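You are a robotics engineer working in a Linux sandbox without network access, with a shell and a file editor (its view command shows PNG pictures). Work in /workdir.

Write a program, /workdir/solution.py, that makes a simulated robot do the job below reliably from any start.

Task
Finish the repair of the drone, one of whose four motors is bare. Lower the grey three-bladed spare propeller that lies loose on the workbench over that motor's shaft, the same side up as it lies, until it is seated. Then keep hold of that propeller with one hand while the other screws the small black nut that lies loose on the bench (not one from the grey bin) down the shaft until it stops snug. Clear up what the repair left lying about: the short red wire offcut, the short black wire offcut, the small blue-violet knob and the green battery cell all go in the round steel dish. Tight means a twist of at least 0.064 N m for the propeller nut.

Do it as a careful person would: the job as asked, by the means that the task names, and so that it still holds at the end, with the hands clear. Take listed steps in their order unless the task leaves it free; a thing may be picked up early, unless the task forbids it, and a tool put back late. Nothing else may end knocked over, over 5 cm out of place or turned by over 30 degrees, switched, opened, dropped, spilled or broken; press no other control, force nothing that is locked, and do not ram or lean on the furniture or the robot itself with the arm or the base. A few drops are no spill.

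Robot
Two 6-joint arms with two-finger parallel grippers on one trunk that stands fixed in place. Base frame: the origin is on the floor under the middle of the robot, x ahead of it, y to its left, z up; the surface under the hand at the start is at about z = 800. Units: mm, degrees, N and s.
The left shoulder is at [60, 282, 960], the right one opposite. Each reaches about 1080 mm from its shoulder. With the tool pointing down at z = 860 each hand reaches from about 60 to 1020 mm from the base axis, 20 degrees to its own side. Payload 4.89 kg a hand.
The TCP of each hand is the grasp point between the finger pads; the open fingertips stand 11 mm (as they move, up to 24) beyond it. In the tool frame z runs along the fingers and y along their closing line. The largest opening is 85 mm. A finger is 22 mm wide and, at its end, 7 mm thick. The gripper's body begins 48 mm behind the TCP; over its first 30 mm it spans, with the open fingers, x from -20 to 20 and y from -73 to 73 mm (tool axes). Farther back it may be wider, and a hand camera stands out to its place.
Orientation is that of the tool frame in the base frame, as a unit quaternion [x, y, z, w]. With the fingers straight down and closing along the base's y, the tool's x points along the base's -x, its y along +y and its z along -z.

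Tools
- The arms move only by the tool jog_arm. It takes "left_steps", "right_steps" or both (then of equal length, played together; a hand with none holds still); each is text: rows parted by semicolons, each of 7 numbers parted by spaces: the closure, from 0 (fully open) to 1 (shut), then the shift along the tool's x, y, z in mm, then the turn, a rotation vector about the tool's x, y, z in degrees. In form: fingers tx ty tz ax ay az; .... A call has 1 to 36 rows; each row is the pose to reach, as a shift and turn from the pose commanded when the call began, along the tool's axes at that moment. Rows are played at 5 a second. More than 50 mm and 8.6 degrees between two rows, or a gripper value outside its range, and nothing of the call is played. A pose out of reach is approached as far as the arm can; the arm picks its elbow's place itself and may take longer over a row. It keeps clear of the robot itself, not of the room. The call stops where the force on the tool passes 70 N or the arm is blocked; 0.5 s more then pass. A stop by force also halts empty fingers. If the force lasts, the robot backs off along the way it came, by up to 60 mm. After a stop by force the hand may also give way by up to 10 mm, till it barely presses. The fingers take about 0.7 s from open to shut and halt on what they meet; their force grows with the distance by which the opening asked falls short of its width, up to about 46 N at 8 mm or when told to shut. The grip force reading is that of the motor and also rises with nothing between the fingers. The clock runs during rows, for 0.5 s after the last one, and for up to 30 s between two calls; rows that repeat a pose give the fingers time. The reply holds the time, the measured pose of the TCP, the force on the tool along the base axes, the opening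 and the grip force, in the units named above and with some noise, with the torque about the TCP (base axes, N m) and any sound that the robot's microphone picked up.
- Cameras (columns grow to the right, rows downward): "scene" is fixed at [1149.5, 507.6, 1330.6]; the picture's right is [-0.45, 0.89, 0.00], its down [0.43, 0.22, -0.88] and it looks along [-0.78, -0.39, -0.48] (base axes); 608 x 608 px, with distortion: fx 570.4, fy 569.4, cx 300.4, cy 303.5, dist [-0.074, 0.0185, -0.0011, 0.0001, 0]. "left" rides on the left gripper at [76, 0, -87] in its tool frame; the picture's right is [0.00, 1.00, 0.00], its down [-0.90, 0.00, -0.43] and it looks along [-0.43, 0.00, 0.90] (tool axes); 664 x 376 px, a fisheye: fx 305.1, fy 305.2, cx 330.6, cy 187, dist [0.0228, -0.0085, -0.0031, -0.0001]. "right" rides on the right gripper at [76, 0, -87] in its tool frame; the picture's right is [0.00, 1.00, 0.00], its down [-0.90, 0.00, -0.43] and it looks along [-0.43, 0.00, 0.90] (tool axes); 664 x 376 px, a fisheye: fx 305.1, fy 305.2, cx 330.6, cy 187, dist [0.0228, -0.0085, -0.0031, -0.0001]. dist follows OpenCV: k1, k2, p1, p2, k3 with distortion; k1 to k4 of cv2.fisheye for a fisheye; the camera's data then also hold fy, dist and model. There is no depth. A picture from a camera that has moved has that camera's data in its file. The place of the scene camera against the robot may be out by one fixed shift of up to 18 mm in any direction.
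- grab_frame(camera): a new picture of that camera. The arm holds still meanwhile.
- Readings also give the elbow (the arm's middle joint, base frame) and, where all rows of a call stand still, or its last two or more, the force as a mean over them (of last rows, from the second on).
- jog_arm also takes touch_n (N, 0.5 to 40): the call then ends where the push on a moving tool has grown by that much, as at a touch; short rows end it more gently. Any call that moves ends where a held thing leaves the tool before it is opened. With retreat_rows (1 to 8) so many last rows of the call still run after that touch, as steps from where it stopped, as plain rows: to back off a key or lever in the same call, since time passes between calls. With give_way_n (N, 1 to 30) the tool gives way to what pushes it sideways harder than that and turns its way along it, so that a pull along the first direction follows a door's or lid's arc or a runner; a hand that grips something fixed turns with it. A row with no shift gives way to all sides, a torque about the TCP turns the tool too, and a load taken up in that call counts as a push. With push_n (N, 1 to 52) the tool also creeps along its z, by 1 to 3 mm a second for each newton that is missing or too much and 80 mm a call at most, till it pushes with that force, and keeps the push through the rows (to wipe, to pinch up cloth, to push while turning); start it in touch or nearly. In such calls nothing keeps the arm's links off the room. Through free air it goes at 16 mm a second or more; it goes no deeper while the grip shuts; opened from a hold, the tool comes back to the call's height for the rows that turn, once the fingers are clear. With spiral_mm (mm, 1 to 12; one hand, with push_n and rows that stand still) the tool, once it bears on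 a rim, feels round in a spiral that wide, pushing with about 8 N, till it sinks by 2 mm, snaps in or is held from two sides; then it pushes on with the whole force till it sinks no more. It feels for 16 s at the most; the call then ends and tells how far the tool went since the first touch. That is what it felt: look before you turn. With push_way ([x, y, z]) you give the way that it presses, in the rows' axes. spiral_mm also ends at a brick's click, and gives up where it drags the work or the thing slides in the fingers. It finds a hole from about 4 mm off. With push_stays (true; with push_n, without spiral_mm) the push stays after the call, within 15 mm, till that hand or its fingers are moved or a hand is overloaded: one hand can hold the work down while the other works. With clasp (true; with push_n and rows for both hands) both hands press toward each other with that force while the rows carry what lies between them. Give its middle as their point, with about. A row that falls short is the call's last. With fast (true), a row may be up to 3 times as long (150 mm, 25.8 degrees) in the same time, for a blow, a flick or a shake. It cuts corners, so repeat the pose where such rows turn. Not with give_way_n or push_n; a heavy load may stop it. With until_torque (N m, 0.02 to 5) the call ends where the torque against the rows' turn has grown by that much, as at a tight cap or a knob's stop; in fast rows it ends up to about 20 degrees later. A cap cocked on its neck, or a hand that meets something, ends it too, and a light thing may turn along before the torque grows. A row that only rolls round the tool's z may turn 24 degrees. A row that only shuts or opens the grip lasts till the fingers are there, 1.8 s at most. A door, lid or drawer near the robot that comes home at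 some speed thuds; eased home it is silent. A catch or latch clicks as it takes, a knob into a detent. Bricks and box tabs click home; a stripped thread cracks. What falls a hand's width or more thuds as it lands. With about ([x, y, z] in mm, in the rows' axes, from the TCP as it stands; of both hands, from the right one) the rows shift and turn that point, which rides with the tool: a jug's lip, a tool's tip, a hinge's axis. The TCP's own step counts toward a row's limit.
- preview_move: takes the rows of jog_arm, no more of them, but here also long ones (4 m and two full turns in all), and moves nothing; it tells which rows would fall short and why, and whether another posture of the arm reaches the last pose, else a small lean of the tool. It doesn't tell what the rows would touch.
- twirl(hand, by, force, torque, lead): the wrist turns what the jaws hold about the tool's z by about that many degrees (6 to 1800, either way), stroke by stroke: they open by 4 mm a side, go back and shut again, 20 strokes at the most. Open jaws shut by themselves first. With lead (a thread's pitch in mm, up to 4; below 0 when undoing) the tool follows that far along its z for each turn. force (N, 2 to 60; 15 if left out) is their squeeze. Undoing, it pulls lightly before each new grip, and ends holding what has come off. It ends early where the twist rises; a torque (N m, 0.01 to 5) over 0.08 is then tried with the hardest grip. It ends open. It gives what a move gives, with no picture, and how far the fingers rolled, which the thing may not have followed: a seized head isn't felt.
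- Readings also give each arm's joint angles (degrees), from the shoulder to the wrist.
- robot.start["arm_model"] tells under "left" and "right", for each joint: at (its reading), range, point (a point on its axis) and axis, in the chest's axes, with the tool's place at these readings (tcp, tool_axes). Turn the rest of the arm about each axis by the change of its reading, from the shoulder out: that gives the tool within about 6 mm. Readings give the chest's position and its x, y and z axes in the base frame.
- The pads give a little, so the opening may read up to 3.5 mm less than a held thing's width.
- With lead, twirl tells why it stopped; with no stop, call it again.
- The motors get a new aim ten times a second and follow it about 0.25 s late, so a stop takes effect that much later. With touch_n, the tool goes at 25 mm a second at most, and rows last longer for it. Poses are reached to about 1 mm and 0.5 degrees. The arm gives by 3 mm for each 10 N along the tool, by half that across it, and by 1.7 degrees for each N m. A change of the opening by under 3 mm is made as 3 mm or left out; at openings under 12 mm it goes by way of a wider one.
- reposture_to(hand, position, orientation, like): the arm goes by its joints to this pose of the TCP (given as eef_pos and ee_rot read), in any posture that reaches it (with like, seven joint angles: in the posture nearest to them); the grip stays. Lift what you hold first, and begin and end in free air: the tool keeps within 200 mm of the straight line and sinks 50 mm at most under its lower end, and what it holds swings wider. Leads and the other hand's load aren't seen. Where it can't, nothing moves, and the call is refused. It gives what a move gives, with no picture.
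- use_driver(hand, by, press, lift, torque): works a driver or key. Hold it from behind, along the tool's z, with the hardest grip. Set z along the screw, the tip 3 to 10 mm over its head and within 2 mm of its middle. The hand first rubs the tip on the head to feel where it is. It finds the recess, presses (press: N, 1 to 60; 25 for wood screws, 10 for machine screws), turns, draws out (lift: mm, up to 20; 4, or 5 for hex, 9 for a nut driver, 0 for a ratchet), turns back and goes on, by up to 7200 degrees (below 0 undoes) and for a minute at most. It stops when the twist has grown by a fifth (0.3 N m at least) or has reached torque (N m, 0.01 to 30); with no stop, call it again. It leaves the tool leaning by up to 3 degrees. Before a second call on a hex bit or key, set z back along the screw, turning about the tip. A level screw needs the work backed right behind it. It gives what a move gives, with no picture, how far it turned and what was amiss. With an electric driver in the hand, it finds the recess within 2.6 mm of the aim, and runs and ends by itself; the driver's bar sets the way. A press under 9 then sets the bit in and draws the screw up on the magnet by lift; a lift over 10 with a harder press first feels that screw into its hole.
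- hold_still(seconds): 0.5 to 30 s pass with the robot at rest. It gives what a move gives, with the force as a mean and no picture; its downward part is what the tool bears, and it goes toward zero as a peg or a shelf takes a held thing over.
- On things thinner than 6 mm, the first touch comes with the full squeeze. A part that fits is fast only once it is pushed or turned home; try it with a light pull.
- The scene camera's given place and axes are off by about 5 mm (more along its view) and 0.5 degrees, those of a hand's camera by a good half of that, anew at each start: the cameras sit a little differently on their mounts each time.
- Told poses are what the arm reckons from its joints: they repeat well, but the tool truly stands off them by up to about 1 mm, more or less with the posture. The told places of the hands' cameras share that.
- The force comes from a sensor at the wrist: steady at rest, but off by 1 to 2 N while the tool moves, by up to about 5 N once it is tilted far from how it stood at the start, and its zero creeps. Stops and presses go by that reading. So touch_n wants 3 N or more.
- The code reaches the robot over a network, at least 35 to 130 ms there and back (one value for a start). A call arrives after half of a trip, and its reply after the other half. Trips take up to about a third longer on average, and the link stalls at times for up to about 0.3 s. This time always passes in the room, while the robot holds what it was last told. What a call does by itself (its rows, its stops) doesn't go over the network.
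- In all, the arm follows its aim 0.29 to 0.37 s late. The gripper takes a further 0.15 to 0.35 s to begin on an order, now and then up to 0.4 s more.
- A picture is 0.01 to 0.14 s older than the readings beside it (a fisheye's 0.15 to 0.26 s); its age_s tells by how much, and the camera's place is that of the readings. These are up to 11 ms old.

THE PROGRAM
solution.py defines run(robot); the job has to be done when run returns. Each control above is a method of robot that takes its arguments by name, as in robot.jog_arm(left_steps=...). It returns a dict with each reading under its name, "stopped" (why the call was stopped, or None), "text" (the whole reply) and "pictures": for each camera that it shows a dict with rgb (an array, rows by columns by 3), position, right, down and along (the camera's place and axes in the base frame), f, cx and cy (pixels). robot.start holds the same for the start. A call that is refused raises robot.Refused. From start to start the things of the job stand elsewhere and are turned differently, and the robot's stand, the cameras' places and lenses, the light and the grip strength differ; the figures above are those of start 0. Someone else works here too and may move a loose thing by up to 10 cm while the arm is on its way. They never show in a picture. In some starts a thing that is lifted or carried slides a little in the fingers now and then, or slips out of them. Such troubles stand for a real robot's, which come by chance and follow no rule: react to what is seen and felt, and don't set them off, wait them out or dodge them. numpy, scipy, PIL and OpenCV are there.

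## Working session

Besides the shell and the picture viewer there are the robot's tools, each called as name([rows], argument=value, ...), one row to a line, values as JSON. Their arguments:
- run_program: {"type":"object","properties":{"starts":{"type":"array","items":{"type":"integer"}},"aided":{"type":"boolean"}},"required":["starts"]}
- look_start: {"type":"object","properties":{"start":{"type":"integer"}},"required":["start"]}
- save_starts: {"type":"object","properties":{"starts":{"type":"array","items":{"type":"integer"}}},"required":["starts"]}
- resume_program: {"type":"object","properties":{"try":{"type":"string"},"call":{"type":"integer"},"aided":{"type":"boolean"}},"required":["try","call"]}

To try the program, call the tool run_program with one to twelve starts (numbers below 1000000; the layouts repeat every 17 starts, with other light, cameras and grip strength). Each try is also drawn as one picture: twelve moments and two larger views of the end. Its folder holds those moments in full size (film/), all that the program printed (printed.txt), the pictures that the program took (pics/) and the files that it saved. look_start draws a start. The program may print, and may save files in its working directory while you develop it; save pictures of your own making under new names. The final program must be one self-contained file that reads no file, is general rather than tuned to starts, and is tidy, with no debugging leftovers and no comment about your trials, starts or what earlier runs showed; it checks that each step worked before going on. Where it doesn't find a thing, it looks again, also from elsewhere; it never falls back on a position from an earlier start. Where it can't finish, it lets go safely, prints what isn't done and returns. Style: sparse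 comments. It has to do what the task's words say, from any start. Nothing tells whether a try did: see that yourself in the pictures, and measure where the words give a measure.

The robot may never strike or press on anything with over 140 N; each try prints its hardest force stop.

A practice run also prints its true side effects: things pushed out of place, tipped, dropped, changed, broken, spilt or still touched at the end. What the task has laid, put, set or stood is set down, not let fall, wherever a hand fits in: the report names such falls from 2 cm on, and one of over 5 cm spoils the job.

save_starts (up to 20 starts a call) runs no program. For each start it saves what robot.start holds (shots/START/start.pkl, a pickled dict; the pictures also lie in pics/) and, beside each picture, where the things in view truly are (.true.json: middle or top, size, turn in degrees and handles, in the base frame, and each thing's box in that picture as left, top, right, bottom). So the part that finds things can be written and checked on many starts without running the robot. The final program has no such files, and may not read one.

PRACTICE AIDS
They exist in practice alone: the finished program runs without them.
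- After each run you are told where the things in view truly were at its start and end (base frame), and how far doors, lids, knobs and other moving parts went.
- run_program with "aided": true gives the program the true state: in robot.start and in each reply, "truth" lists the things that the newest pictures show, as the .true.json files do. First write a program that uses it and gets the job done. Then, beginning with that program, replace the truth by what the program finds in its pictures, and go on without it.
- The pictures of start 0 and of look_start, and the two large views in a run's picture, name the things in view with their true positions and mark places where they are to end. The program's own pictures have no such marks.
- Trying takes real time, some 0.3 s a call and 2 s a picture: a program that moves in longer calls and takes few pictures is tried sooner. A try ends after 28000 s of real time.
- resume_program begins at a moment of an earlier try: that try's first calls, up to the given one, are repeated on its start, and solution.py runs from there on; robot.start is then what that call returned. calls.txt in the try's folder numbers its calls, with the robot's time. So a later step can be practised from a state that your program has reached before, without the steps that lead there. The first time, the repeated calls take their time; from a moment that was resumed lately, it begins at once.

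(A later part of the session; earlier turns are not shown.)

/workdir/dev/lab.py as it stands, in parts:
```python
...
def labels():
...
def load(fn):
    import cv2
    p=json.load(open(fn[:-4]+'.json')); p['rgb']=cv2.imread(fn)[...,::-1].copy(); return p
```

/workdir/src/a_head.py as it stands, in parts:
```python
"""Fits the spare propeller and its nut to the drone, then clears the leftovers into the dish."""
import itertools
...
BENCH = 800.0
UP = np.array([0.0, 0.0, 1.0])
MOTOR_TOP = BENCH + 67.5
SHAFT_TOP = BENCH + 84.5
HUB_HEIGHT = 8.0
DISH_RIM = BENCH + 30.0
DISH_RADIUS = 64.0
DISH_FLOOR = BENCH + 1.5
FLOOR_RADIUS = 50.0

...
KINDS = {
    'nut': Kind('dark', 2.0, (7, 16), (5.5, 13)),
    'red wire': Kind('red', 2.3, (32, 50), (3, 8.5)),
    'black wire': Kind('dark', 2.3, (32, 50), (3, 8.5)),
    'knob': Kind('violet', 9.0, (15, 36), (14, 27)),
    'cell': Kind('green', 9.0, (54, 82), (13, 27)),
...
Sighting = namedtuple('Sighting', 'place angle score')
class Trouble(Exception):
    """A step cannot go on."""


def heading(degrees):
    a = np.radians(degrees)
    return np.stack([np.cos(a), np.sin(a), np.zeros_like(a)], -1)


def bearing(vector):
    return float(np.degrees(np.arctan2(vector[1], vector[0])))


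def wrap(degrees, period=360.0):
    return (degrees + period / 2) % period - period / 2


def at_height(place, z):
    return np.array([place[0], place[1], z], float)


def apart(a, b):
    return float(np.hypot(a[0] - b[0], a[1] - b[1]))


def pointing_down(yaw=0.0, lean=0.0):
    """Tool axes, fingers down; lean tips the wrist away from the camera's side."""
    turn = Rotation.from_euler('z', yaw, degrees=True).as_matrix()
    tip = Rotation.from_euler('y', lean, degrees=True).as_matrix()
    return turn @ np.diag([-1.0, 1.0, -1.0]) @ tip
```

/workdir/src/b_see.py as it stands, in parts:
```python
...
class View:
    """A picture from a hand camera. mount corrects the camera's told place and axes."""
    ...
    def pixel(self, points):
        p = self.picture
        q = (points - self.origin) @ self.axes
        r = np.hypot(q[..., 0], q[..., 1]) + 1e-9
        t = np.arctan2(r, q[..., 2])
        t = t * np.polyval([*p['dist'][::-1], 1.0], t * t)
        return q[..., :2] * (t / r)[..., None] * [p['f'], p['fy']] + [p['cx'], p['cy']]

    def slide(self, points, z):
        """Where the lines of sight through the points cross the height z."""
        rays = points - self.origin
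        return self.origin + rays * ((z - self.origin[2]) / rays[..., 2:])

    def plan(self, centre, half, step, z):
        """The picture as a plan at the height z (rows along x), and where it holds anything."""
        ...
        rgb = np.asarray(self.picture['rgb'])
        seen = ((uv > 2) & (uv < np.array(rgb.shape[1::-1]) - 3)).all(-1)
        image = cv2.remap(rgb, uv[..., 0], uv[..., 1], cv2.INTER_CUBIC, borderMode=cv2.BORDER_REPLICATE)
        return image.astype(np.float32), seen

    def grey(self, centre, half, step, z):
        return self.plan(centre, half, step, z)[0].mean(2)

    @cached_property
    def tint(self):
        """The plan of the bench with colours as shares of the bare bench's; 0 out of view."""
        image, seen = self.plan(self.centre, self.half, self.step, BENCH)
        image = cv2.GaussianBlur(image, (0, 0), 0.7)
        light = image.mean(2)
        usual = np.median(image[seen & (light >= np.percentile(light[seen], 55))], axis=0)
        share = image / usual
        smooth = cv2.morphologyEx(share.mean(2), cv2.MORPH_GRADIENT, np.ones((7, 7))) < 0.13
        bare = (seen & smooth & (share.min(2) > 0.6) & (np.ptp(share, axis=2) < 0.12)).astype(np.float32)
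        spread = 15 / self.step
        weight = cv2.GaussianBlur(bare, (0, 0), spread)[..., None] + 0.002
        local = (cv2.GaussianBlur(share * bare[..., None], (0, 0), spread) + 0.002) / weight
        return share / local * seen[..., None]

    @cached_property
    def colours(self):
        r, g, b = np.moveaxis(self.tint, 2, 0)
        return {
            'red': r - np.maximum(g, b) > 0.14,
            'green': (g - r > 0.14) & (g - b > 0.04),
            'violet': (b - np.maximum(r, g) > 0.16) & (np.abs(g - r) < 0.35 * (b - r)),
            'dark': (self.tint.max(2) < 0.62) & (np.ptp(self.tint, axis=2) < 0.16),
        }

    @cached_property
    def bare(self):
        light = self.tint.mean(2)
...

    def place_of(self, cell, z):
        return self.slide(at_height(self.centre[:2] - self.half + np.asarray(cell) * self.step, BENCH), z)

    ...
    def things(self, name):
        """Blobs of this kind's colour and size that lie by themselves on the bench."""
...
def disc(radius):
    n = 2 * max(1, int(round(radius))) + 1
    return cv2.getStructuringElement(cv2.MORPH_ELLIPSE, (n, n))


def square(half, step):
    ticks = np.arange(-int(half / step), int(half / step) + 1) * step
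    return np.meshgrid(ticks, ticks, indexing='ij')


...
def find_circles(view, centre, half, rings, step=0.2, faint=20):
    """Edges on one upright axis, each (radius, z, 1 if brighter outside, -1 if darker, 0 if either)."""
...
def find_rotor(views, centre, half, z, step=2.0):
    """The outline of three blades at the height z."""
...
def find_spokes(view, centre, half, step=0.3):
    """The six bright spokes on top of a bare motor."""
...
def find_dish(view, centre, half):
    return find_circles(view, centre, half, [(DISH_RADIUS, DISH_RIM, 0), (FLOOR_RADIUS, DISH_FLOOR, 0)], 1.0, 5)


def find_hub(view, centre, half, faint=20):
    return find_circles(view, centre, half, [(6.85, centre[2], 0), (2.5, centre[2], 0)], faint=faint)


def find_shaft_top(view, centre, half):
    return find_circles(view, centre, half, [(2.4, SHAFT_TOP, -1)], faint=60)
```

View /workdir/v/a.png

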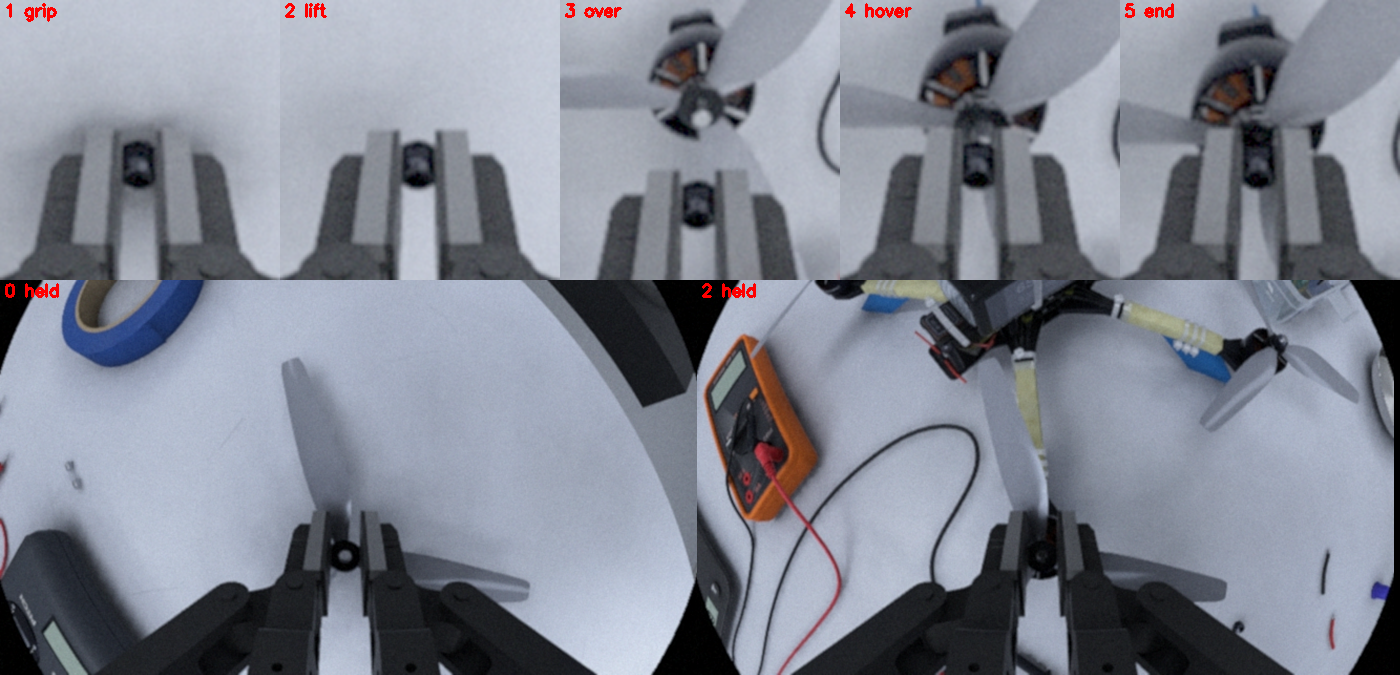

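```bash
cd /workdir; cat > dev/s4.py <<'E'
import sys,time; sys.path.insert(0,'dev'); from lab import *
exec(open('src/a_head.py').read()+open('src/b_see.py').read())
np.set_printoptions(precision=2,suppress=True,linewidth=200)
L=labels(); ims=[]
for n in (0,8,36,24):
    v=View(load(f'shots/{n}/pics/000_right.png'),np.zeros(6)); P=at_height(L[n%17]['dish'][0],830); print(v.origin-P)
    P=find_circles(v,P,6,[(64,830,0)],0.5,5).place
    if n in(0,36):
      for z in(801.5,830):
        im=v.plan(P,80,0.6,z)[0].clip(0,255).astype(np.uint8)
        for rr in(50,60,70): 
            for a in range(0,360,10): q=(133.3+heading(a)*rr/0.6).round().astype(int); im[q[0],q[1]]=(255,0,0)
        ims.append(im)
    print('floor',np.array([find_circles(v,P,2,[(r,801.5,0)],0.5,5).score for r in range(50,64)]))
    print('rim',np.array([find_circles(v,P,2,[(r,830,0)],0.5,5).score for r in range(58,68)]))
cv2.imwrite('v/a.png',np.hstack(ims)[...,::-1])
E
python3 dev/s4.py
```

```text
[-18.  142.3 299.8]
floor [0.32 0.38 0.46 0.54 0.59 0.6  0.61 0.63 0.57 0.51 0.45 0.39 0.34 0.32]
rim [0.43 0.46 0.52 0.5  0.55 0.56 0.55 0.45 0.4  0.34]
[-59.   34.7 406.4]
floor [0.17 0.21 0.26 0.36 0.43 0.5  0.53 0.56 0.5  0.39 0.33 0.32 0.28 0.26]
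rim [0.35 0.31 0.36 0.42 0.45 0.53 0.55 0.64 0.61 0.44]
[-55.3  11.9 328.1]
floor [0.25 0.26 0.34 0.37 0.47 0.55 0.52 0.55 0.45 0.43 0.39 0.37 0.35 0.29]
rim [0.36 0.45 0.47 0.47 0.51 0.53 0.66 0.59 0.47 0.44]
[-72.6  51.2 405.9]
floor [0.14 0.24 0.32 0.35 0.41 0.46 0.5  0.45 0.4  0.42 0.41 0.38 0.35 0.33]
rim [0.36 0.4  0.44 0.49 0.52 0.56 0.61 0.51 0.43 0.37]
```

```bash
cd /workdir; python3 - <<'E'
s=open('src/b_see.py').read()
a=s.index('    @cached_property\n    def bare'); b=s.index('    def place_of')
s=s[:a]+'''    @cached_property
    def open_bench(self):
        """Distance to the edge of the bare bench; below 0 where the bench is hidden."""
        light = cv2.GaussianBlur(self.tint.mean(2), (0, 0), 1.0)
        relief = cv2.morphologyEx(light, cv2.MORPH_GRADIENT, np.ones((3, 3)))
        taken = (relief > 0.055) | (np.abs(light - 1) > 0.2) | (np.ptp(self.tint, axis=2) > 0.12)
        _, labels, stats, _ = cv2.connectedComponentsWithStats(taken.astype(np.uint8))
        taken &= stats[labels, cv2.CC_STAT_AREA] * self.step ** 2 > 40
        taken = cv2.morphologyEx(taken.astype(np.uint8), cv2.MORPH_CLOSE, disc(7 / self.step))
        return (cv2.distanceTransform(1 - taken, cv2.DIST_L2, 3)
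                - cv2.distanceTransform(taken, cv2.DIST_L2, 3)) * self.step

    def room(self, points):
        """Free room round points that have bare bench behind them."""
        cells = (self.slide(points, BENCH)[..., :2] - self.centre[:2] + self.half) / self.step
        room = ndimage.map_coordinates(self.open_bench, np.moveaxis(cells, -1, 0), order=1, cval=-50)
        nearness = (self.origin[2] - points[..., 2]) / (self.origin[2] - BENCH)
        return np.where(nearness > 0.1, room * nearness, -50)

'''+s[b:]
open('src/b_see.py','w').write(s)
s=open('src/a_head.py').read()
s=s.replace("FLOOR_RADIUS = 50.0","FLOOR_RADIUS = 56.0")
open('src/a_head.py','w').write(s)
E
cat > dev/s5.py <<'E'
import sys,time; sys.path.insert(0,'dev'); from lab import *
exec(open('src/a_head.py').read()+open('src/b_see.py').read())
ims=[]
for n in map(int,sys.argv[1:]):
    v=View(load(f'shots/{n}/pics/000_right.png'),np.zeros(6))
    im=(v.tint*190).clip(0,255).astype(np.uint8); m=v.open_bench<0; im[m]=im[m]*0.6+np.array([100,0,0])
    ims.append(cv2.resize(im[130:520,60:520],None,fx=1,fy=1))
cv2.imwrite('v/a.png',np.vstack([np.hstack(ims[i:i+3]) for i in range(0,len(ims),3)])[...,::-1])
E
rm v/a.png; python3 dev/s5.py 1 13 25 18 35 7
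```

```text
(no output)
```

View /workdir/v/a.png

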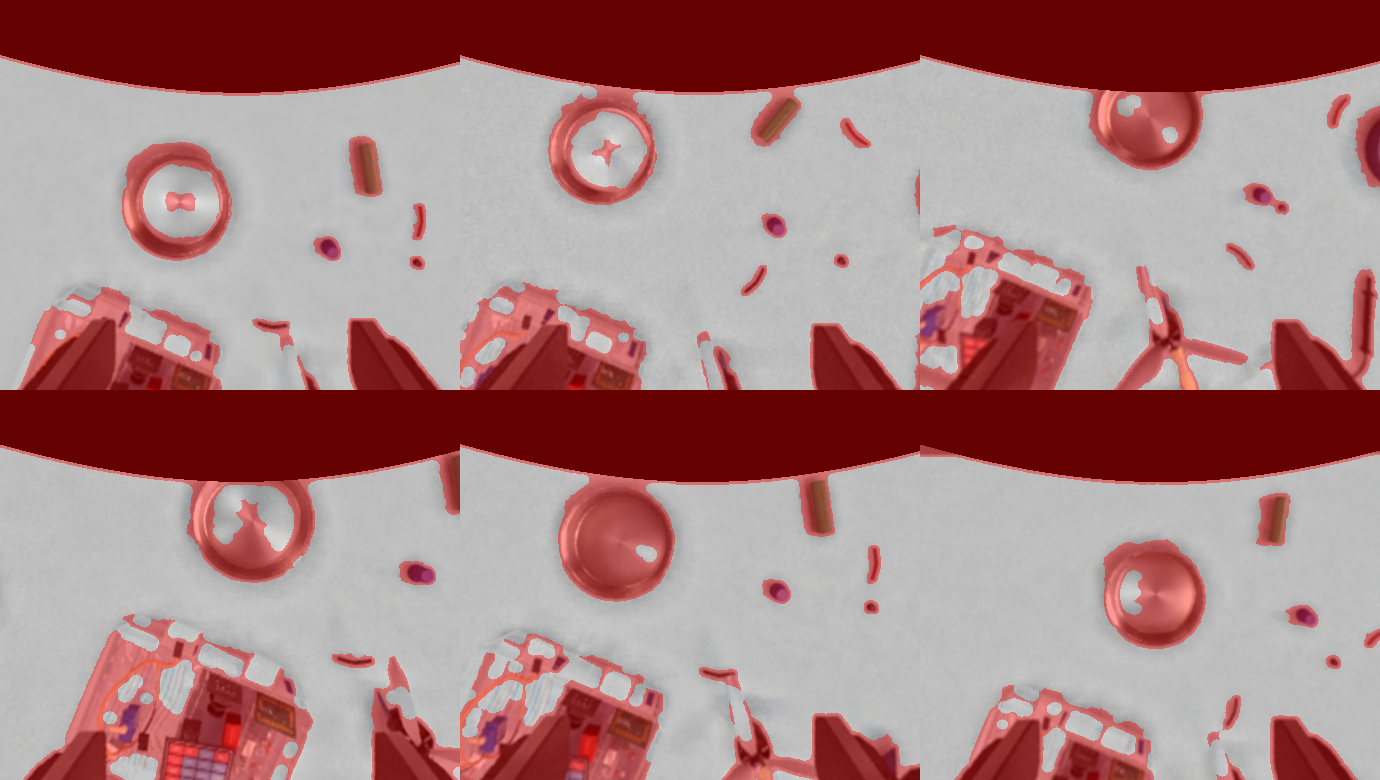

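```bash
cd /workdir; python3 - <<'E'
s=open('src/b_see.py').read()
old=s[s.index("        _, labels, stats, _ = cv2.connectedComponentsWithStats(taken"):s.index("        return (cv2.distanceTransform(1 - taken")]
s=s.replace(old,'''        taken = cv2.morphologyEx(patches(taken, 40 / self.step ** 2), cv2.MORPH_CLOSE, disc(7 / self.step))
        taken = 1 - patches(taken == 0, 3000 / self.step ** 2)
''')
s=s.replace('''def square(half''','''def patches(mask, least):
    """The parts of a mask that have at least so many cells."""
    _, labels, stats, _ = cv2.connectedComponentsWithStats(mask.astype(np.uint8))
    return (mask & (stats[labels, cv2.CC_STAT_AREA] >= least)).astype(np.uint8)


def square(half''')
s+='''
def spot(view, name, near, within):
    """The named thing, if the view shows it that near to a place."""
    if name in KINDS:
        found = [thing for thing in view.things(name) if apart(thing.place, near) < within]
        return min(found, key=lambda thing: apart(thing.place, near), default=None)
    if name == 'motor':
        best, least = find_spokes(view, near, within, 0.3 if within < 30 else 0.6), 0.2
    elif name == 'propeller':
        best, least = find_rotor([view], near, within, BENCH + 5, 1.0 if within < 30 else 2.0), 0.38
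    else:
        best, least = find_dish(view, near, within), 0.38
    return best if best.score > least else None


def nut_in_fingers(view, place, axes, depth):
    """Where along the tool's x the held nut darkens the gap between the pads."""
    x = np.arange(-16, 16, 0.1)
    points = place + np.stack(np.meshgrid(x, [-1.0, 0.0, 1.0], [depth], indexing='ij'), -1)[:, :, 0] @ axes.T
    uv = view.pixel(points).astype(np.float32)
    light = cv2.remap(np.asarray(view.picture['rgb']), uv[..., 0], uv[..., 1], cv2.INTER_CUBIC).mean((1, 2))
    dark = x[light < 0.55 * np.percentile(light, 80)]
    if len(dark) < 50 or np.ptp(dark) > 17:
        return None
    return (dark[0] + dark[-1]) / 2

'''
open('src/b_see.py','w').write(s)
E
cat > src/c_move.py <<'E'

# ---------------------------------------------------------------- moving

SHOULDERS = {'left': np.array([60.0, 282.0, 960.0]), 'right': np.array([60.0, -282.0, 960.0])}
CRUISE = BENCH + 160
TWIST_LIMIT = 150


def finger_reach(opening):
    return float(np.interp(opening, [0, 13, 25, 40, 60, 85], [24.5, 24.7, 24.3, 23.1, 19.2, 11.0]))


def hand_points(opening):
    """Points on the outside of the gripper and its camera, in the tool frame."""
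    tip, pad, knuckle = finger_reach(opening), opening / 2, 63 + opening / 8
    points = [(x, y, z) for x, z in ((70, -92), (90, -81), (101, -104), (-55, -80)) for y in (-15, 15)]
    for z in (tip, 12, 0, -10, -18, -35, -52, -68, -85):
        wide = np.interp(-z, [10, 18, 68], [pad + 8, pad + 32, knuckle])
        thick = np.interp(-z, [10, 18, 35], [11, 14, 19])
        across = np.linspace(pad, wide, 2 if z > -18 else 4)
        points += [(x, side * y, z) for x in (-thick, 0, thick) for side in (-1, 1) for y in across]
    return np.array(points, float)


class Hand:
    def __init__(self, robot, side, readings):
        self.robot, self.side, self.readings = robot, side, readings
        self.mount = np.zeros(6)
        self.calibrated = False
        self.width = 85.0
        self.held_width = None
        self.taken_at = None
        self.snapped = False

    @property
    def place(self):
        return np.array(self.readings[self.side + '_eef_pos'], float)

    @property
    def axes(self):
        return Rotation.from_quat(self.readings[self.side + '_ee_rot']).as_matrix()

    @property
    def opening(self):
        return float(self.readings[self.side + '_opening'])

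    @property
    def force(self):
        return np.array(self.readings[self.side + '_force'], float)

    def facing(self, place):
        return bearing(place - SHOULDERS[self.side])

    def look(self):
        return View(self.robot.grab_frame(camera=self.side)['pictures'][self.side], self.mount)

    def use(self, tool, **arguments):
        reply = tool(**arguments)
        self.readings.update(reply)
        self.snapped |= any(line.startswith('heard') and 'snap' in line for line in reply['text'].splitlines())
        return reply['stopped']

    def play(self, poses, **options):
        """Runs through poses in the base frame; tells why the call was stopped, if it was."""
        place, axes = self.place, self.axes
        rows = [[1 - self.width / 85, *(axes.T @ (p - place)), *Rotation.from_matrix(axes.T @ a).as_rotvec(degrees=True)]
                for p, a in poses]
        steps = ';'.join(' '.join(f'{value:.3f}' for value in row) for row in rows)
        stopped = self.use(self.robot.jog_arm, **{self.side + '_steps': steps}, **options)
        if self.held_width is not None and self.opening < 0.4 * self.held_width:
            self.held_width = None
            raise Slipped('it slipped out of the fingers')
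        return stopped

    def route(self, start, goal, pace=45):
        """Poses on the straight way between two poses, rolling the way that the wrist can."""
        yaws, leans = [], []
        for place, axes in (start, goal):
            facing = self.facing(place)
            yaws.append(facing + wrap(bearing(axes[:, 1]) - 90 - facing))
            leans.append(Rotation.from_euler('z', -yaws[-1], degrees=True) * Rotation.from_matrix(axes))
        tip, swing, way = (leans[1] * leans[0].inv()).as_rotvec(degrees=True), yaws[1] - yaws[0], goal[0] - start[0]
        count = max(1, int(np.ceil(max(np.linalg.norm(way) / pace, np.hypot(swing, np.linalg.norm(tip)) / 8))))
        return [(start[0] + share * way,
                 (Rotation.from_euler('z', yaws[0] + share * swing, degrees=True)
                  * Rotation.from_rotvec(share * tip, degrees=True) * leans[0]).as_matrix())
                for share in np.arange(1, count + 1) / count]

    def reach(self, place, axes=None, pace=45, **options):
        """Goes straight to a pose, until a stop; tells why it stopped, if it did."""
        goal = place, self.axes if axes is None else axes
        while True:
            poses = self.route((self.place, self.axes), goal, pace)
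            stopped = self.play(poses + poses[-1:] if len(poses) <= 20 else poses[:20], **options)
            if stopped or len(poses) <= 20:
                return stopped
            if np.linalg.norm(self.place - poses[19][0]) > 15:
                raise Trouble('the arm cannot follow')

    def go(self, place, axes=None, pace=45, **options):
        stopped = self.reach(place, axes, pace, **options)
        if np.linalg.norm(self.place - place) > 12 or (stopped and np.linalg.norm(self.place - place) > 3):
            raise Trouble(f'the {self.side} hand did not get there ({stopped or "out of reach"})')

    def nudge(self, shift, rows=3):
        self.play([(self.place + shift, self.axes)] * rows)

    def settle(self, place, axes, within, point=(0, 0, 0)):
        """Brings a point of the tool to a place, each time from above, to take up the joints' play."""
        for gain in (1.0, 0.7, 0.7, 0.6, 0.6, 0.5):
            error = place - self.place - self.axes @ point
            if np.hypot(*error[:2]) < within and abs(error[2]) < 0.6:
                return
            self.play([(self.place + gain * error + lift * UP, axes) for lift in (4, 4, 2, 0, 0)])

    def rise(self):
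        """Draws back along the fingers to the travelling height."""
        if self.place[2] < CRUISE - 5:
            self.go(self.place + self.axes[:, 2] * (CRUISE - self.place[2]) / self.axes[2, 2], pace=25)

    def travel(self, place, axes):
        """Goes over everything on the bench, and comes down along the fingers."""
        self.rise()
        above = place + axes[:, 2] * max(CRUISE - place[2], 0) / axes[2, 2]
        self.go(above, axes)
        if place[2] < CRUISE - 1:
            self.go(place, axes, pace=15)

    def park(self):
        self.travel(np.array([400.0, np.copysign(450, SHOULDERS[self.side][1]), BENCH + 260]), pointing_down())

    def open(self, width):
        self.width, self.held_width = width, None
        self.nudge(0, rows=2)

    def grasp(self, least, most):
        self.width = 0.0
        self.nudge(0)
        if not least < self.opening < most:
            self.open(self.opening + 14)
            raise Trouble('the fingers did not close on it')
        self.held_width, self.taken_at = self.opening, (self.place, self.axes)

    def set_down(self, place, axes):
        """Lowers what is held until it is at the place or touches, and lets go."""
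        self.reach(place + 8 * UP, axes, pace=5, touch_n=7)
        if self.place[2] < place[2] + 11:
            self.reach(place, axes, pace=1.5, touch_n=6)
        if self.place[2] > place[2] + 14:
            raise Trouble('something is in the way')
        self.open(self.opening + 8)

    def back_off(self):
        """Puts back what is held and gets clear."""
        if self.held_width is not None:
            place, axes = self.taken_at
            self.travel(place - 40 * axes[:, 2], axes)
            self.set_down(place + 0.5 * UP, axes)
        self.rise()

    def calibrate(self, marks):
        """Fits the camera's mount so that all marks, (view, place), stand on one upright line."""
        pixels = [view.pixel(place) for view, place in marks]

        def misfit(x):
            errors = [View(view.picture, x[:6]).pixel(at_height(x[6:], place[2])) - uv
                      for (view, place), uv in zip(marks, pixels)]
            return np.concatenate([np.ravel(errors) / 0.4, x[:3] / 2.0, x[3:6] / 0.25])

        start = np.r_[self.mount, np.mean([place[:2] for _, place in marks], 0)]
        fit = optimize.least_squares(misfit, start, loss='soft_l1', f_scale=2.0)
        self.mount, self.calibrated = fit.x[:6], True
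        return fit.x[6:]

E
python3 - <<'E'
s=open('/workdir/src/a_head.py').read()
s=s.replace('''    """A step cannot go on."""
''','''    """A step cannot go on."""


class Slipped(Trouble):
    """The hand has lost what it held."""
''')
open('/workdir/src/a_head.py','w').write(s)
E
cat > src/d_job.py <<'E'

# ---------------------------------------------------------------- the job

OVERVIEWS = [('left', 400, 340, 290), ('left', 730, 60, 220),
             ('right', 710, -170, 250), ('right', 560, -130, 260), ('right', 370, -170, 260)]
LOOKOUTS = list(itertools.product((250, 420, 590, 760), (-380, -130, 120, 370)))
THREAD_PITCH = 0.8
TIGHT = 0.12

# The opening to come with, the fingertips' height and the openings that mean a hold.
Grip = namedtuple('Grip', 'width tips least most')
GRIPS = {
    'nut': Grip(20, 2.7, 6, 9.8),
    'red wire': Grip(22, 1.2, 1, 12),
    'black wire': Grip(22, 1.2, 1, 12),
    'knob': Grip(36, 3.0, 11, 24),
    'cell': Grip(33, 3.0, 14, 21),
}
# Where each leftover goes: distance from the dish's middle and direction.
SLOTS = {'red wire': (34, 115), 'black wire': (34, -115), 'knob': (25, 180), 'cell': (24, 0)}
Rod = namedtuple('Rod', 'start end radius')


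def blades(rotor):
    return [Rod(rotor.place, rotor.place + 84 * heading(rotor.angle + turn), 10) for turn in (0, 120, 240)]


def distance_to_line(points, start, end):
    way = end - start
    share = np.clip((points - start) @ way / (way @ way + 1e-9), 0, 1)
    return np.linalg.norm(points - start - share[..., None] * way, axis=-1)


def hub_axes(blade):
    """The tool leans so that its fingers' corners fit between the blades' roots."""
    return pointing_down(blade + 166, 30)


def hub_grip(hub, blade):
    axes = hub_axes(blade)
    corner = at_height(hub, BENCH + 1.5) + heading(blade - 14)
    return corner + 11 * axes[:, 0] - finger_reach(13) * axes[:, 2], axes


def blade_grip(shaft, blade):
    """From the blade's tip, one finger over it and one under it, rolled to its pitch."""
    out = heading(blade)
    normal = np.sin(np.radians(20)) * heading(blade + 90) + np.cos(np.radians(20)) * UP
    sin, cos = np.sin(np.radians(50)), np.cos(np.radians(50))
    x, z = cos * out - sin * normal, -sin * out - cos * normal
    return at_height(shaft, MOTOR_TOP + 6.7) + 56 * out + 11 * x - 12 * z, np.array([x, np.cross(z, x), z]).T


class Job:
    def __init__(self, robot):
        self.robot = robot
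        readings = dict(robot.start)
        self.left, self.right = Hand(robot, 'left', readings), Hand(robot, 'right', readings)
        self.overviews = []
        self.last_seen = {}
        self.rods = []
        self.shaft = self.dish = None
        self.in_dish = []

    # ------------------------------------------------------------ finding

    def survey(self):
        self.right.park()
        for side, x, y, height in OVERVIEWS:
            hand = getattr(self, side)
            if hand is self.right and self.left.place[1] < 400:
                self.left.park()
            hand.travel(np.array([x, y, BENCH + height], float), pointing_down())
            self.overviews.append(hand.look())
        self.right.park()
        for view in self.overviews[1:3]:
            rotor = find_rotor([view], view.centre + [50, 0, 0], 170, MOTOR_TOP + 6)
            if rotor.score > 0.33:
                self.rods += blades(rotor)

    def candidates(self, view, name):
        if name in KINDS:
            found = view.things(name)
        else:
            found = [spot(view, name, view.centre, 0.65 * view.half)]
        return [thing for thing in found if thing and self.workable(name, thing.place)]

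    def workable(self, name, place):
        if name in SLOTS and self.dish is not None and apart(place, self.dish) < DISH_RADIUS:
            return False
        return 200 < place[0] < 900 and abs(place[1]) < 520

    def guesses(self, hand, name):
        """Places to look at: where it last was, what the overviews show, then a search of the bench."""
        if name in self.last_seen:
            yield self.last_seen[name]
        found = [thing for view in self.overviews for thing in self.candidates(view, name)]
        yield from (thing.place for thing in sorted(found, key=lambda thing: -thing.score)[:5])
        middle = self.last_seen.get(name, hand.place)
        for x, y in [middle[:2], *sorted(LOOKOUTS, key=lambda lookout: apart(lookout, middle))]:
            place = np.array([x, y, BENCH + 250])
            if abs(y - SHOULDERS[hand.side][1]) < 560:
                hand.travel(place, pointing_down())
                found = self.candidates(hand.look(), name)
                yield from (thing.place for thing in sorted(found, key=lambda thing: -thing.score)[:2])

    def view_of(self, hand, place, twist=0, back=0, height=CRUISE):
        yaw = hand.facing(place) + twist
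        hand.width = 85.0
        hand.travel(at_height(place - back * heading(yaw), height), pointing_down(yaw))
        return hand.look()

    def locate(self, hand, name):
        """Finds a thing and looks at it from all round; gives it with the views."""
        tried = []
        for guess in self.guesses(hand, name):
            if sum(apart(guess, place) < 25 for place in tried) >= (1 if tried[:1] == [] else 1):
                continue
            views = [self.view_of(hand, guess)]
            first = spot(views[0], name, guess, 120)
            if first and self.workable(name, first.place):
                marks = self.look_round(hand, name, first.place, views)
                if len(marks) >= 2:
                    return self.agreed(hand, name, marks), [View(view.picture, hand.mount) for view in views]
            tried.append(guess)
        raise Trouble('it is nowhere to be seen')

    def look_round(self, hand, name, place, views):
        marks = [(views[0], spot(views[0], name, place, 8))]
        for twist in (120, -120, -60, 60):
            if len(views) >= 3 and sum(thing is not None for _, thing in marks) >= 2:
                break
            views.append(self.view_of(hand, place, twist, 45))
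            marks.append((views[-1], spot(views[-1], name, place, 10)))
        return [(view, thing) for view, thing in marks if thing]

    def agreed(self, hand, name, marks):
        places = np.array([thing.place for _, thing in marks])
        if name == 'propeller':
            places = np.array([find_hub(view, at_height(thing.place, BENCH + HUB_HEIGHT), 5).place
                               for view, thing in marks])
        place = places.mean(0)
        if not hand.calibrated and len(marks) >= 3 and name in ('motor', 'dish'):
            place[:2] = hand.calibrate([(view, thing.place) for view, thing in marks])
        period = 120 if name == 'propeller' else 180
        angle = np.angle(sum(np.exp(2j * np.pi * thing.angle / period) for _, thing in marks)) * period / (2 * np.pi)
        self.last_seen[name] = place
        return Sighting(place, angle, len(marks))

    # ------------------------------------------------------------ keeping clear

    def crowding(self, points, views, rods=()):
        """A cost for points that come near anything; the last axis but one is summed over."""
        room = np.max([view.room(points) for view in views], 0)
        from_above = np.max([view.room(points) for view in self.overviews], 0)
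        room = np.where(points[..., 2] > BENCH + 30, np.maximum(room, from_above), room)
        known = np.full(room.shape, 50.0)
        if self.dish is not None:
            section = np.stack([np.linalg.norm(points[..., :2] - self.dish[:2], axis=-1), points[..., 2]], -1)
            room[section[..., 0] < DISH_RADIUS + 15] = 50
            known = distance_to_line(section, np.array([FLOOR_RADIUS, DISH_FLOOR]), np.array([DISH_RADIUS, DISH_RIM]))
        for rod in [*self.rods, *rods]:
            known = np.minimum(known, distance_to_line(points, rod.start, rod.end) - rod.radius)
        return (np.clip(6 - room, 0, 12) ** 2 + 5 * np.clip(7 - known, 0, None) ** 2).sum(-1)

    def roomiest(self, hand, options, width, views):
        """The best of (place, axes, cost) for coming down along the fingers."""
        shape = hand_points(width)
        shape = np.concatenate([shape, shape[shape[:, 2] < -17] - [0, 0, 25]])
        options = [option for option in options
                   if abs(wrap(bearing(option[1][:, 1]) - 90 - hand.facing(option[0]))) <= TWIST_LIMIT]
        costs = self.crowding(np.array([place + shape @ axes.T for place, axes, _ in options]), views)
        place, axes, _ = options[int(np.argmin(costs + [option[2] for option in options]))]
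        return place, axes

    # ------------------------------------------------------------ picking up

    def grips(self, hand, name, thing):
        grip = GRIPS[name]
        tip = finger_reach(grip.least)
        if name in ('nut', 'knob'):
            ways = [(hand.facing(thing.place) + twist, 0, 0, abs(twist) / 10) for twist in range(-135, 136, 15)]
        else:
            leans, shifts = ((0,), (0,)) if name == 'cell' else ((0, 15, 30), (0, -9, 9))
            ways = [(thing.angle + turn + skew, lean, shift, 3 * abs(skew) + 3 * lean + 4 * abs(shift))
                    for turn in (0, 180) for skew in (0, -15, 15) for lean in leans for shift in shifts]
        for yaw, lean, shift, cost in ways:
            axes = pointing_down(yaw, lean)
            aim = at_height(thing.place, BENCH + grip.tips) + shift * heading(thing.angle)
            if lean:
                aim += 11 * axes[:, 0] + 4 * heading(yaw)
            yield aim - tip * axes[:, 2], axes, cost + abs(wrap(yaw - hand.facing(aim))) / 20

    def come_down(self, hand, place, axes):
        hand.go(place - 10 * axes[:, 2], axes, pace=5, touch_n=8)
        hand.settle(place + 4 * UP, axes, 0.5)
        hand.go(place, axes, pace=1.5, touch_n=6)

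    def take(self, hand, name):
        """Picks a small thing off the bench; gives its sighting and the views of it."""
        thing, views = self.locate(hand, name)
        grip = GRIPS[name]
        place, axes = self.roomiest(hand, self.grips(hand, name, thing), grip.width, views)
        hand.width = grip.width
        hand.travel(place - 60 * axes[:, 2], axes)
        view = hand.look()
        now = spot(view, name, thing.place, 120)
        if apart(now.place, thing.place) > 6 if now else view.room(thing.place[None])[0] > 15:
            self.last_seen[name] = (now or thing).place
            raise Trouble('it has been moved')
        self.come_down(hand, place, axes)
        hand.grasp(grip.least, grip.most)
        hand.go(place - 35 * axes[:, 2], axes, pace=8)
        return thing, views

    # ------------------------------------------------------------ the propeller

    def find_shaft(self):
        motor, views = self.locate(self.left, 'motor')
        views += [self.view_of(self.left, motor.place, twist, 0, BENCH + 125) for twist in (-90, 0, 90)]
        marks = []
        for view in views:
            spokes = spot(view, 'motor', motor.place, 6)
            if spokes:
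                top = find_shaft_top(view, spokes.place, 3)
                marks += [(view, spokes.place)] + [(view, top.place)] * (top.score > 0.25)
        if len(marks) < 5:
            raise Trouble('the bare motor is not clear to see')
        self.shaft = at_height(self.left.calibrate(marks), SHAFT_TOP)

    def take_propeller(self):
        """Gives where the top of the hub is in the tool frame."""
        hand = self.left
        propeller, views = self.locate(hand, 'propeller')
        options = [hub_grip(propeller.place, propeller.angle + turn) for turn in (0, 120, 240)]
        options = [(place, axes, abs(wrap(bearing(axes[:, 1]) - 90 - 120)) / 10) for place, axes in options]
        place, axes = self.roomiest(hand, options, 26, views)
        hand.width = 26
        hand.travel(place - 60 * axes[:, 2], axes)
        hub = find_hub(hand.look(), propeller.place, 6)
        if hub.score < 0.2 or apart(hub.place, propeller.place) > 2.5:
            raise Trouble('it has been moved')
        self.come_down(hand, place, axes)
        hand.grasp(11, 15)
        hub = hand.axes.T @ (propeller.place - hand.place) * [1, 0, 1]
        hand.go(hand.place + 35 * UP, axes, pace=6)
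        return hub

    def aim_hub(self, hub, axes):
        """Holds the hub beside the shaft and measures both in one picture."""
        hand = self.left
        beside = self.shaft - 45 * heading(bearing(axes[:, 0]) - 35) + (HUB_HEIGHT + 10) * UP
        hand.go(beside - axes @ hub, axes, pace=15)
        view = hand.look()
        seen = find_hub(view, hand.place + hand.axes @ hub, 5, faint=10)
        motor = spot(view, 'motor', self.shaft, 10)
        if seen.score < 0.15:
            raise Trouble('the hub has shifted in the fingers')
        if not motor:
            self.shaft = None
            raise Trouble('the motor is not where it was')
        self.shaft = at_height(motor.place, SHAFT_TOP)
        return hand.axes.T @ (seen.place - hand.place)

    def lower_onto_shaft(self, foot, axes, depth, least):
        """Lowers a held bore, whose foot is a point of the tool, over the shaft; tells if it went on."""
        hand = self.left

        def sunk():
            return SHAFT_TOP - (hand.place + hand.axes @ foot)[2]

        hand.go(self.shaft + 7 * UP - axes @ foot, axes, pace=10)
        hand.settle(self.shaft + 3 * UP, axes, 0.25, foot)
        hand.reach(hand.place - (depth - sunk()) * UP, axes, pace=0.8, touch_n=6)
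        if sunk() < least:
            way = [float(value) for value in hand.axes.T @ -UP]
            hand.play([(hand.place, hand.axes)] * 5, push_n=8, spiral_mm=3, push_way=way)
        if sunk() < least:
            hand.go(hand.place + 12 * UP, axes, pace=5)
        return sunk() >= least

    def press_until_snap(self, rest, most):
        hand = self.left
        for _ in range(14):
            if hand.snapped or hand.force[2] - rest > most:
                break
            hand.nudge(-1.6 * UP)
        hand.nudge(0.3 * max(hand.force[2] - rest, 0) * UP)

    def press_hub(self):
        """Pushes the hub home with the fingertips on either side of the shaft."""
        hand = self.left
        axes = pointing_down(hand.facing(self.shaft))
        hand.width = 8.0
        hand.travel(self.shaft + (finger_reach(8) + 12) * UP, axes)
        hand.settle(self.shaft + (finger_reach(8) + 3) * UP, axes, 0.4)
        rest = hand.force[2]
        hand.reach(hand.place - 14 * UP, axes, pace=1.5, touch_n=6)
        self.press_until_snap(rest, 48)
        hand.rise()

    def fit_propeller(self):
        hand = self.left
        if self.shaft is None:
            self.find_shaft()
        hub = self.take_propeller()
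        axes = hub_axes(bearing(SHOULDERS['right'] - self.shaft) + 120)
        hand.go(at_height(hand.place, CRUISE), pace=20)
        hand.go(at_height(self.shaft - 45 * heading(bearing(axes[:, 0]) - 35), CRUISE), axes, pace=35)
        rest, hand.snapped = hand.force[2], False
        for _ in range(3):
            hub = self.aim_hub(hub, axes)
            if self.lower_onto_shaft(hub - HUB_HEIGHT * axes.T @ UP, axes, 13, 5):
                break
        else:
            raise Trouble('the hub does not go over the shaft')
        hand.held_width = None
        self.press_until_snap(rest, 24)
        hand.open(26)
        hand.go(hand.place + 40 * UP, pace=10)
        if not hand.snapped:
            self.press_hub()
        self.rods += blades(self.mounted_propeller())
        if not hand.snapped:
            print('The propeller is on the shaft, but was not heard to snap home.')

    def mounted_propeller(self):
        views = [self.view_of(self.left, self.shaft, twist) for twist in (90, 0)]
        rotor = find_rotor(views, self.shaft, 4, MOTOR_TOP + 5.5, 1.0)
        if rotor.score < 0.25:
            raise Trouble('the propeller is not on the motor')
        return rotor

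    # ------------------------------------------------------------ the nut

    def hold_propeller(self, rotor):
        hand = self.right
        towards = bearing(SHOULDERS['right'] - self.shaft)
        place, axes = blade_grip(self.shaft, towards + wrap(rotor.angle - towards, 120))
        hand.width = 40
        hand.travel(place - 40 * axes[:, 2], axes)
        hand.go(place, axes, pace=8)
        hand.width = 11
        hand.nudge(0, rows=4)
        if hand.opening < 12.5:
            raise Trouble('the blade is not between the fingers')

    def let_go_of_propeller(self):
        hand = self.right
        if hand.place[2] < CRUISE - 5:
            hand.open(40)
        hand.park()

    def aim_nut(self, depth, axes):
        """Holds the nut over the shaft and measures both in one picture; gives the nut's foot in the tool."""
        hand = self.left
        hand.travel(at_height(self.shaft, BENCH + 150), axes)
        view = hand.look()
        top = find_shaft_top(view, self.shaft, 3)
        if top.score > 0.25:
            self.shaft = top.place
        offset = nut_in_fingers(view, hand.place, hand.axes, depth - 3.5)
        if offset is None or abs(offset) > 2:
            raise Trouble('the nut has shifted in the fingers')
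        return np.array([offset, 0.0, depth])

    def screw_down(self):
        hand = self.left
        hand.held_width, hand.width = None, 14.0
        for _ in range(6):
            stopped = hand.use(self.robot.twirl, hand='left', by=1080, force=20, torque=TIGHT, lead=THREAD_PITCH)
            if stopped and 'twist' in stopped:
                return
        raise Trouble('the nut does not get tight')

    def fit_nut(self):
        hand = self.left
        rotor = self.mounted_propeller()
        self.take(hand, 'nut')
        depth = hand.taken_at[0][2] - BENCH
        axes = pointing_down(bearing(SHOULDERS['right'] - self.shaft) + 95)
        hand.travel(at_height(self.shaft + [0, 100, 0], CRUISE + 30), axes)
        self.hold_propeller(rotor)
        if not any(self.lower_onto_shaft(self.aim_nut(depth, axes), axes, 7, 2.8) for _ in range(3)):
            raise Trouble('the nut does not go over the shaft')
        self.screw_down()
        hand.rise()
        self.let_go_of_propeller()

    # ------------------------------------------------------------ clearing up

    def placings(self, name, middle, length):
        """Poses of the loaded right hand that put the thing's middle near its slot in the dish."""
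        hand = self.right
        lean = np.degrees(np.arcsin(-hand.taken_at[1][2, 0]))
        radius, direction = SLOTS[name]
        for share, swing, turn in itertools.product((1, 0.6), (0, -20, 20), (-90, 90, -60, 60, -120, 120, 0, 180)):
            axes = pointing_down(direction + swing + turn, lean)
            spot_in_dish = at_height(self.dish, DISH_FLOOR + KINDS[name].height)
            spot_in_dish += share * radius * heading(direction + swing)
            yield spot_in_dish - axes @ middle, axes, 100 * (1 - share) + abs(swing) + 2 * abs(abs(turn) - 90)

    def carry(self, place, axes, views):
        """Takes what the right hand holds to over a pose, as low as there is room for."""
        hand = self.right
        shape = np.concatenate([hand_points(hand.opening), [(x, 0, 24) for x in (-35, -20, 20, 35)]])
        for lift in (45, 90, 135):
            start = hand.taken_at[0] + hand.axes[:, 2] * lift / hand.axes[2, 2], hand.axes
            goal = place + axes[:, 2] * lift / axes[2, 2], axes
            poses = hand.route(start, goal, 10)
            if self.crowding(np.array([p + shape @ a.T for p, a in poses]), views).max() < 10:
                break
        hand.go(*start, pace=15)
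        hand.go(*goal, pace=30)

    def lies_in_dish(self, name):
        kind = KINDS[name]
        for twist in (0, 120):
            view = self.view_of(self.right, self.dish, twist)
            x, y = square(view.half + 1e-6, view.step)
            middle = view.slide(at_height(self.dish, DISH_FLOOR + kind.height), BENCH) - view.centre
            mask = view.colours[kind.colour]
            if kind.colour == 'dark':
                light = view.tint.mean(2)
                mask = mask & (light < 0.65 * cv2.morphologyEx(light, cv2.MORPH_CLOSE, disc(5 / view.step)))
            mask = mask & (np.hypot(x - middle[0], y - middle[1]) < FLOOR_RADIUS - 3)
            if patches(mask, 0.6 * kind.length[0] * kind.thickness[0] / view.step ** 2).any():
                return True
        return False

    def clear_away(self, name):
        hand = self.right
        if self.dish is None:
            self.dish = self.locate(hand, 'dish')[0].place
        if name in self.last_seen and self.lies_in_dish(name):
            return
        thing, views = self.take(hand, name)
        middle = hand.taken_at[1].T @ (thing.place - hand.taken_at[0]) * [1, 0, 1]
        for _ in range(3):
            place, axes = self.roomiest(hand, self.placings(name, middle, 0), hand.opening + 8, views)
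            self.carry(place, axes, views)
            views.append(hand.look())
            dish = find_dish(views[-1], self.dish, 10)
            if apart(dish.place, self.dish) < 4 and dish.score > 0.2:
                break
            self.dish = None
            raise Trouble('the dish has been moved')
        hand.set_down(place, axes)
        hand.rise()
        if not self.lies_in_dish(name):
            raise Trouble('it is not in the dish')

    # ------------------------------------------------------------ the whole

    def attempt(self, title, step, name=None, tries=5):
        for _ in range(tries):
            try:
                step()
                return True
            except (Trouble, self.robot.Refused) as trouble:
                print(f'{title}: {trouble}')
                if isinstance(trouble, Slipped):
                    self.last_seen[name] = (self.right if name in SLOTS else self.left).place
                self.get_clear(name)
        print(f'NOT DONE: {title}')
        return False

    def get_clear(self, name):
        for _ in range(2):
            try:
                if name == 'nut':
                    self.left.rise()
                    self.let_go_of_propeller()
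                self.left.back_off()
                self.right.back_off()
                return
            except (Trouble, self.robot.Refused) as trouble:
                print(f'getting clear: {trouble}')

    def run(self):
        self.attempt('look over the bench', self.survey)
        if self.attempt('fit the propeller', self.fit_propeller, 'propeller'):
            self.attempt('screw down the nut', self.fit_nut, 'nut')
        else:
            print('NOT DONE: screw down the nut')
        self.attempt('move the left hand away', self.left.park)
        for name in SLOTS:
            self.attempt(f'put the {name} in the dish', lambda: self.clear_away(name), name)
        self.attempt('move the right hand away', self.right.park)


def run(robot):
    Job(robot).run()
E
cat > src/z_dev.py <<'E'


# ==== DEV TAIL
import time as _t, functools as _f, traceback as _tb
np.set_printoptions(precision=2, suppress=True, linewidth=200)
_S = {'n': 0, 'truth': [], 'clock': 0}
def _short(x):
    if isinstance(x, Sighting): return f'S({x.place} a{x.angle:.0f} s{x.score:.2f})'
    if isinstance(x, np.ndarray):
        if x.shape == (3, 3): return f'yaw{wrap(bearing(x[:,1])-90):.0f}/lean{np.degrees(np.arcsin(-x[2,0])):.0f}'
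        return str(x) if x.size < 9 else 'arr'
    if isinstance(x, (tuple, list)): return '(' + ','.join(_short(i) for i in x[:6]) + ')'
    if isinstance(x, (float, np.floating)): return f'{x:.2f}'
    if isinstance(x, (str, int, bool, np.bool_, type(None))): return str(x)
    return '_'
def _log(*a): print(f"[{_S['n']} {_S['clock']:.0f}s]", *a)
def _trace(owner, name, args=True):
    fn = owner[name] if isinstance(owner, dict) else getattr(owner, name)
    @_f.wraps(fn)
    def w(*a, **k):
        r = fn(*a, **k); _log(name, _short([x for x in a if isinstance(x, str)]) if args else '', '->', _short(r)); return r
    owner.__setitem__(name, w) if isinstance(owner, dict) else setattr(owner, name, w)
for _n in ('find_spokes', 'find_rotor', 'find_dish', 'find_hub', 'find_shaft_top', 'nut_in_fingers'): _trace(globals(), _n)
for _n in ('agreed', 'roomiest', 'aim_hub', 'aim_nut', 'lower_onto_shaft', 'lies_in_dish', 'attempt'): _trace(Job, _n)
_cal = Hand.calibrate
def _c(self, marks):
    r = _cal(self, marks)
    e = [View(v.picture, self.mount).pixel(at_height(r, p[2])) - v.pixel(p) for v, p in marks]
    _log('calibrate', self.side, self.mount, r, 'n', len(marks), 'res', np.abs(e).max().round(2)); return r
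Hand.calibrate = _c
_crowd = Job.crowding
def _cr(self, *a, **k):
    r = _crowd(self, *a, **k); _log('crowding min/median/max', _short((r.min(), np.median(r), r.max()))); return r
Job.crowding = _cr
class _Robot:
    def __init__(s, r): s.r = r; s.start = r.start; s.Refused = r.Refused
    def __getattr__(s, name):
        def call(**k):
            r = getattr(s.r, name)(**k); _S['n'] += 1; _S['clock'] = r.get('clock', _S['clock'])
            if r.get('truth') and name == 'grab_frame':
                t = [(q['name'][-9:], *[round(c) for c in q['centre']], q.get('yaw'), q.get('tilt')) for q in r['truth']
                     if any(w in q['name'] for w in ('spare', 'offcut', 'control knob', 'lithium', 'dish', 'propeller'))]
                new = [q for q in t if q not in _S['truth']]; _S['truth'] += new
                if new: _log('TRUTH', new)
            if name != 'grab_frame':
                h = k.get('hand') or ('left' if 'left_steps' in k else 'right')
                ex = [l for l in r['text'].split('\n') if l and not l.startswith(('left', 'right', 'chest', 'clock'))]
                opt = {a: b for a, b in k.items() if not a.endswith('steps') and a not in ('push_way', 'hand')}
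                if ex or opt or r[h + '_eef_pos'][2] < 925:
                    _log(' ', h[0], opt or '', r[h + '_eef_pos'], 'F', r[h + '_force'], 'op', r[h + '_opening'], *ex)
            return r
        return call
def run(robot):
    t0 = _t.time(); Job(_Robot(robot)).run(); print('real', round(_t.time() - t0), 'cpu', round(_t.process_time()))
E
cat > src/build.sh <<'E'
cd /workdir
if [ "$1" = final ]; then cat src/a_head.py src/b_see.py src/c_move.py src/d_job.py > solution.py
else cat src/a_head.py src/b_see.py src/c_move.py src/d_job.py src/z_dev.py $1 > solution.py; fi
python3 -c "import solution" && rm -rf __pycache__
E
sh src/build.sh; python3 - <<'E'
import sys,pickle; sys.path.insert(0,'/workdir')
from solution import *
S=pickle.load(open('/workdir/runs/011_start0/shots.pkl','rb'))
for s in S[1:5]:
    v=View(s,np.zeros(6)); vv=View(s,np.array([0.619,-0.487,0.03,0.012,0.087,0.025]))
    # tool pose from the camera's told pose
    print(s['tag'],s['position'])
s0=pickle.load(open('/workdir/shots/0/start.pkl','rb')); p=np.array(s0['left_eef_pos']);R=Rotation.from_quat(s0['left_ee_rot']).as_matrix(); v0=View(s0['pictures']['left'],np.zeros(6))
T=R.T@v0.axes; t=R.T@(v0.origin-p)
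for s in S[1:5]:
    v=View(s,np.zeros(6)); Rr=v.axes@T.T; pp=v.origin-Rr@t
    vv=View(s,np.array([0.619,-0.487,0.03,0.012,0.087,0.025])); print(pp); nut_in_fingers(vv,pp,Rr,27.3-3.5)
    if s['tag']=='over': find_shaft_top(vv,np.array([752,77,884.5]),3)
S=pickle.load(open('/workdir/runs/003_start1/shots.pkl','rb'))
for i in (3,4,5): find_spokes(View(S[i],np.zeros(6)),np.array([802,77,0.]),8); find_shaft_top(View(S[i],np.zeros(6)),np.array([802,77,0.]),4)
print(np.degrees(np.arcsin(-pointing_down(20,30)[2,0])),pointing_down(0,30))
E
```

```text
grip [531.  115.4 913.6]
lift [531.6 115.9 944.5]
over [ 713.9  143.  1036.8]
hover [ 713.8  142.7 1002.2]
[569.56  48.58 827.52]
[0 0s] nut_in_fingers () -> 0.45
[570.15  49.07 858.43]
[0 0s] nut_in_fingers () -> 0.45
[752.05  76.67 950.17]
[0 0s] nut_in_fingers () -> 0.45
[0 0s] find_shaft_top () -> S([751.93  77.64 884.5 ] a0 s0.47)
[751.98  76.4  915.56]
[0 0s] nut_in_fingers () -> None
[0 0s] find_spokes () -> S([800.1   75.17 867.5 ] a57 s0.51)
[0 0s] find_shaft_top () -> S([799.67  75.33 884.5 ] a0 s0.58)
[0 0s] find_spokes () -> S([803.61  75.26 867.5 ] a57 s0.53)
[0 0s] find_shaft_top () -> S([803.53  75.2  884.5 ] a0 s0.66)
[0 0s] find_spokes () -> S([800.1   79.02 867.5 ] a57 s0.50)
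[0 0s] find_shaft_top () -> S([799.78  79.14 884.5 ] a0 s0.61)
-29.999999999999993 [[-0.87  0.   -0.5 ]
 [ 0.    1.    0.  ]
 [ 0.5   0.   -0.87]]
```

```bash
cd /workdir; sed -i 's/np.arcsin(-hand.taken_at\[1\]\[2, 0\])/np.arcsin(hand.taken_at[1][2, 0])/' src/d_job.py; sed -i 's/np.arcsin(-x\[2,0\])/np.arcsin(x[2,0])/' src/z_dev.py; sh src/build.sh
```

```text
(no output)
```

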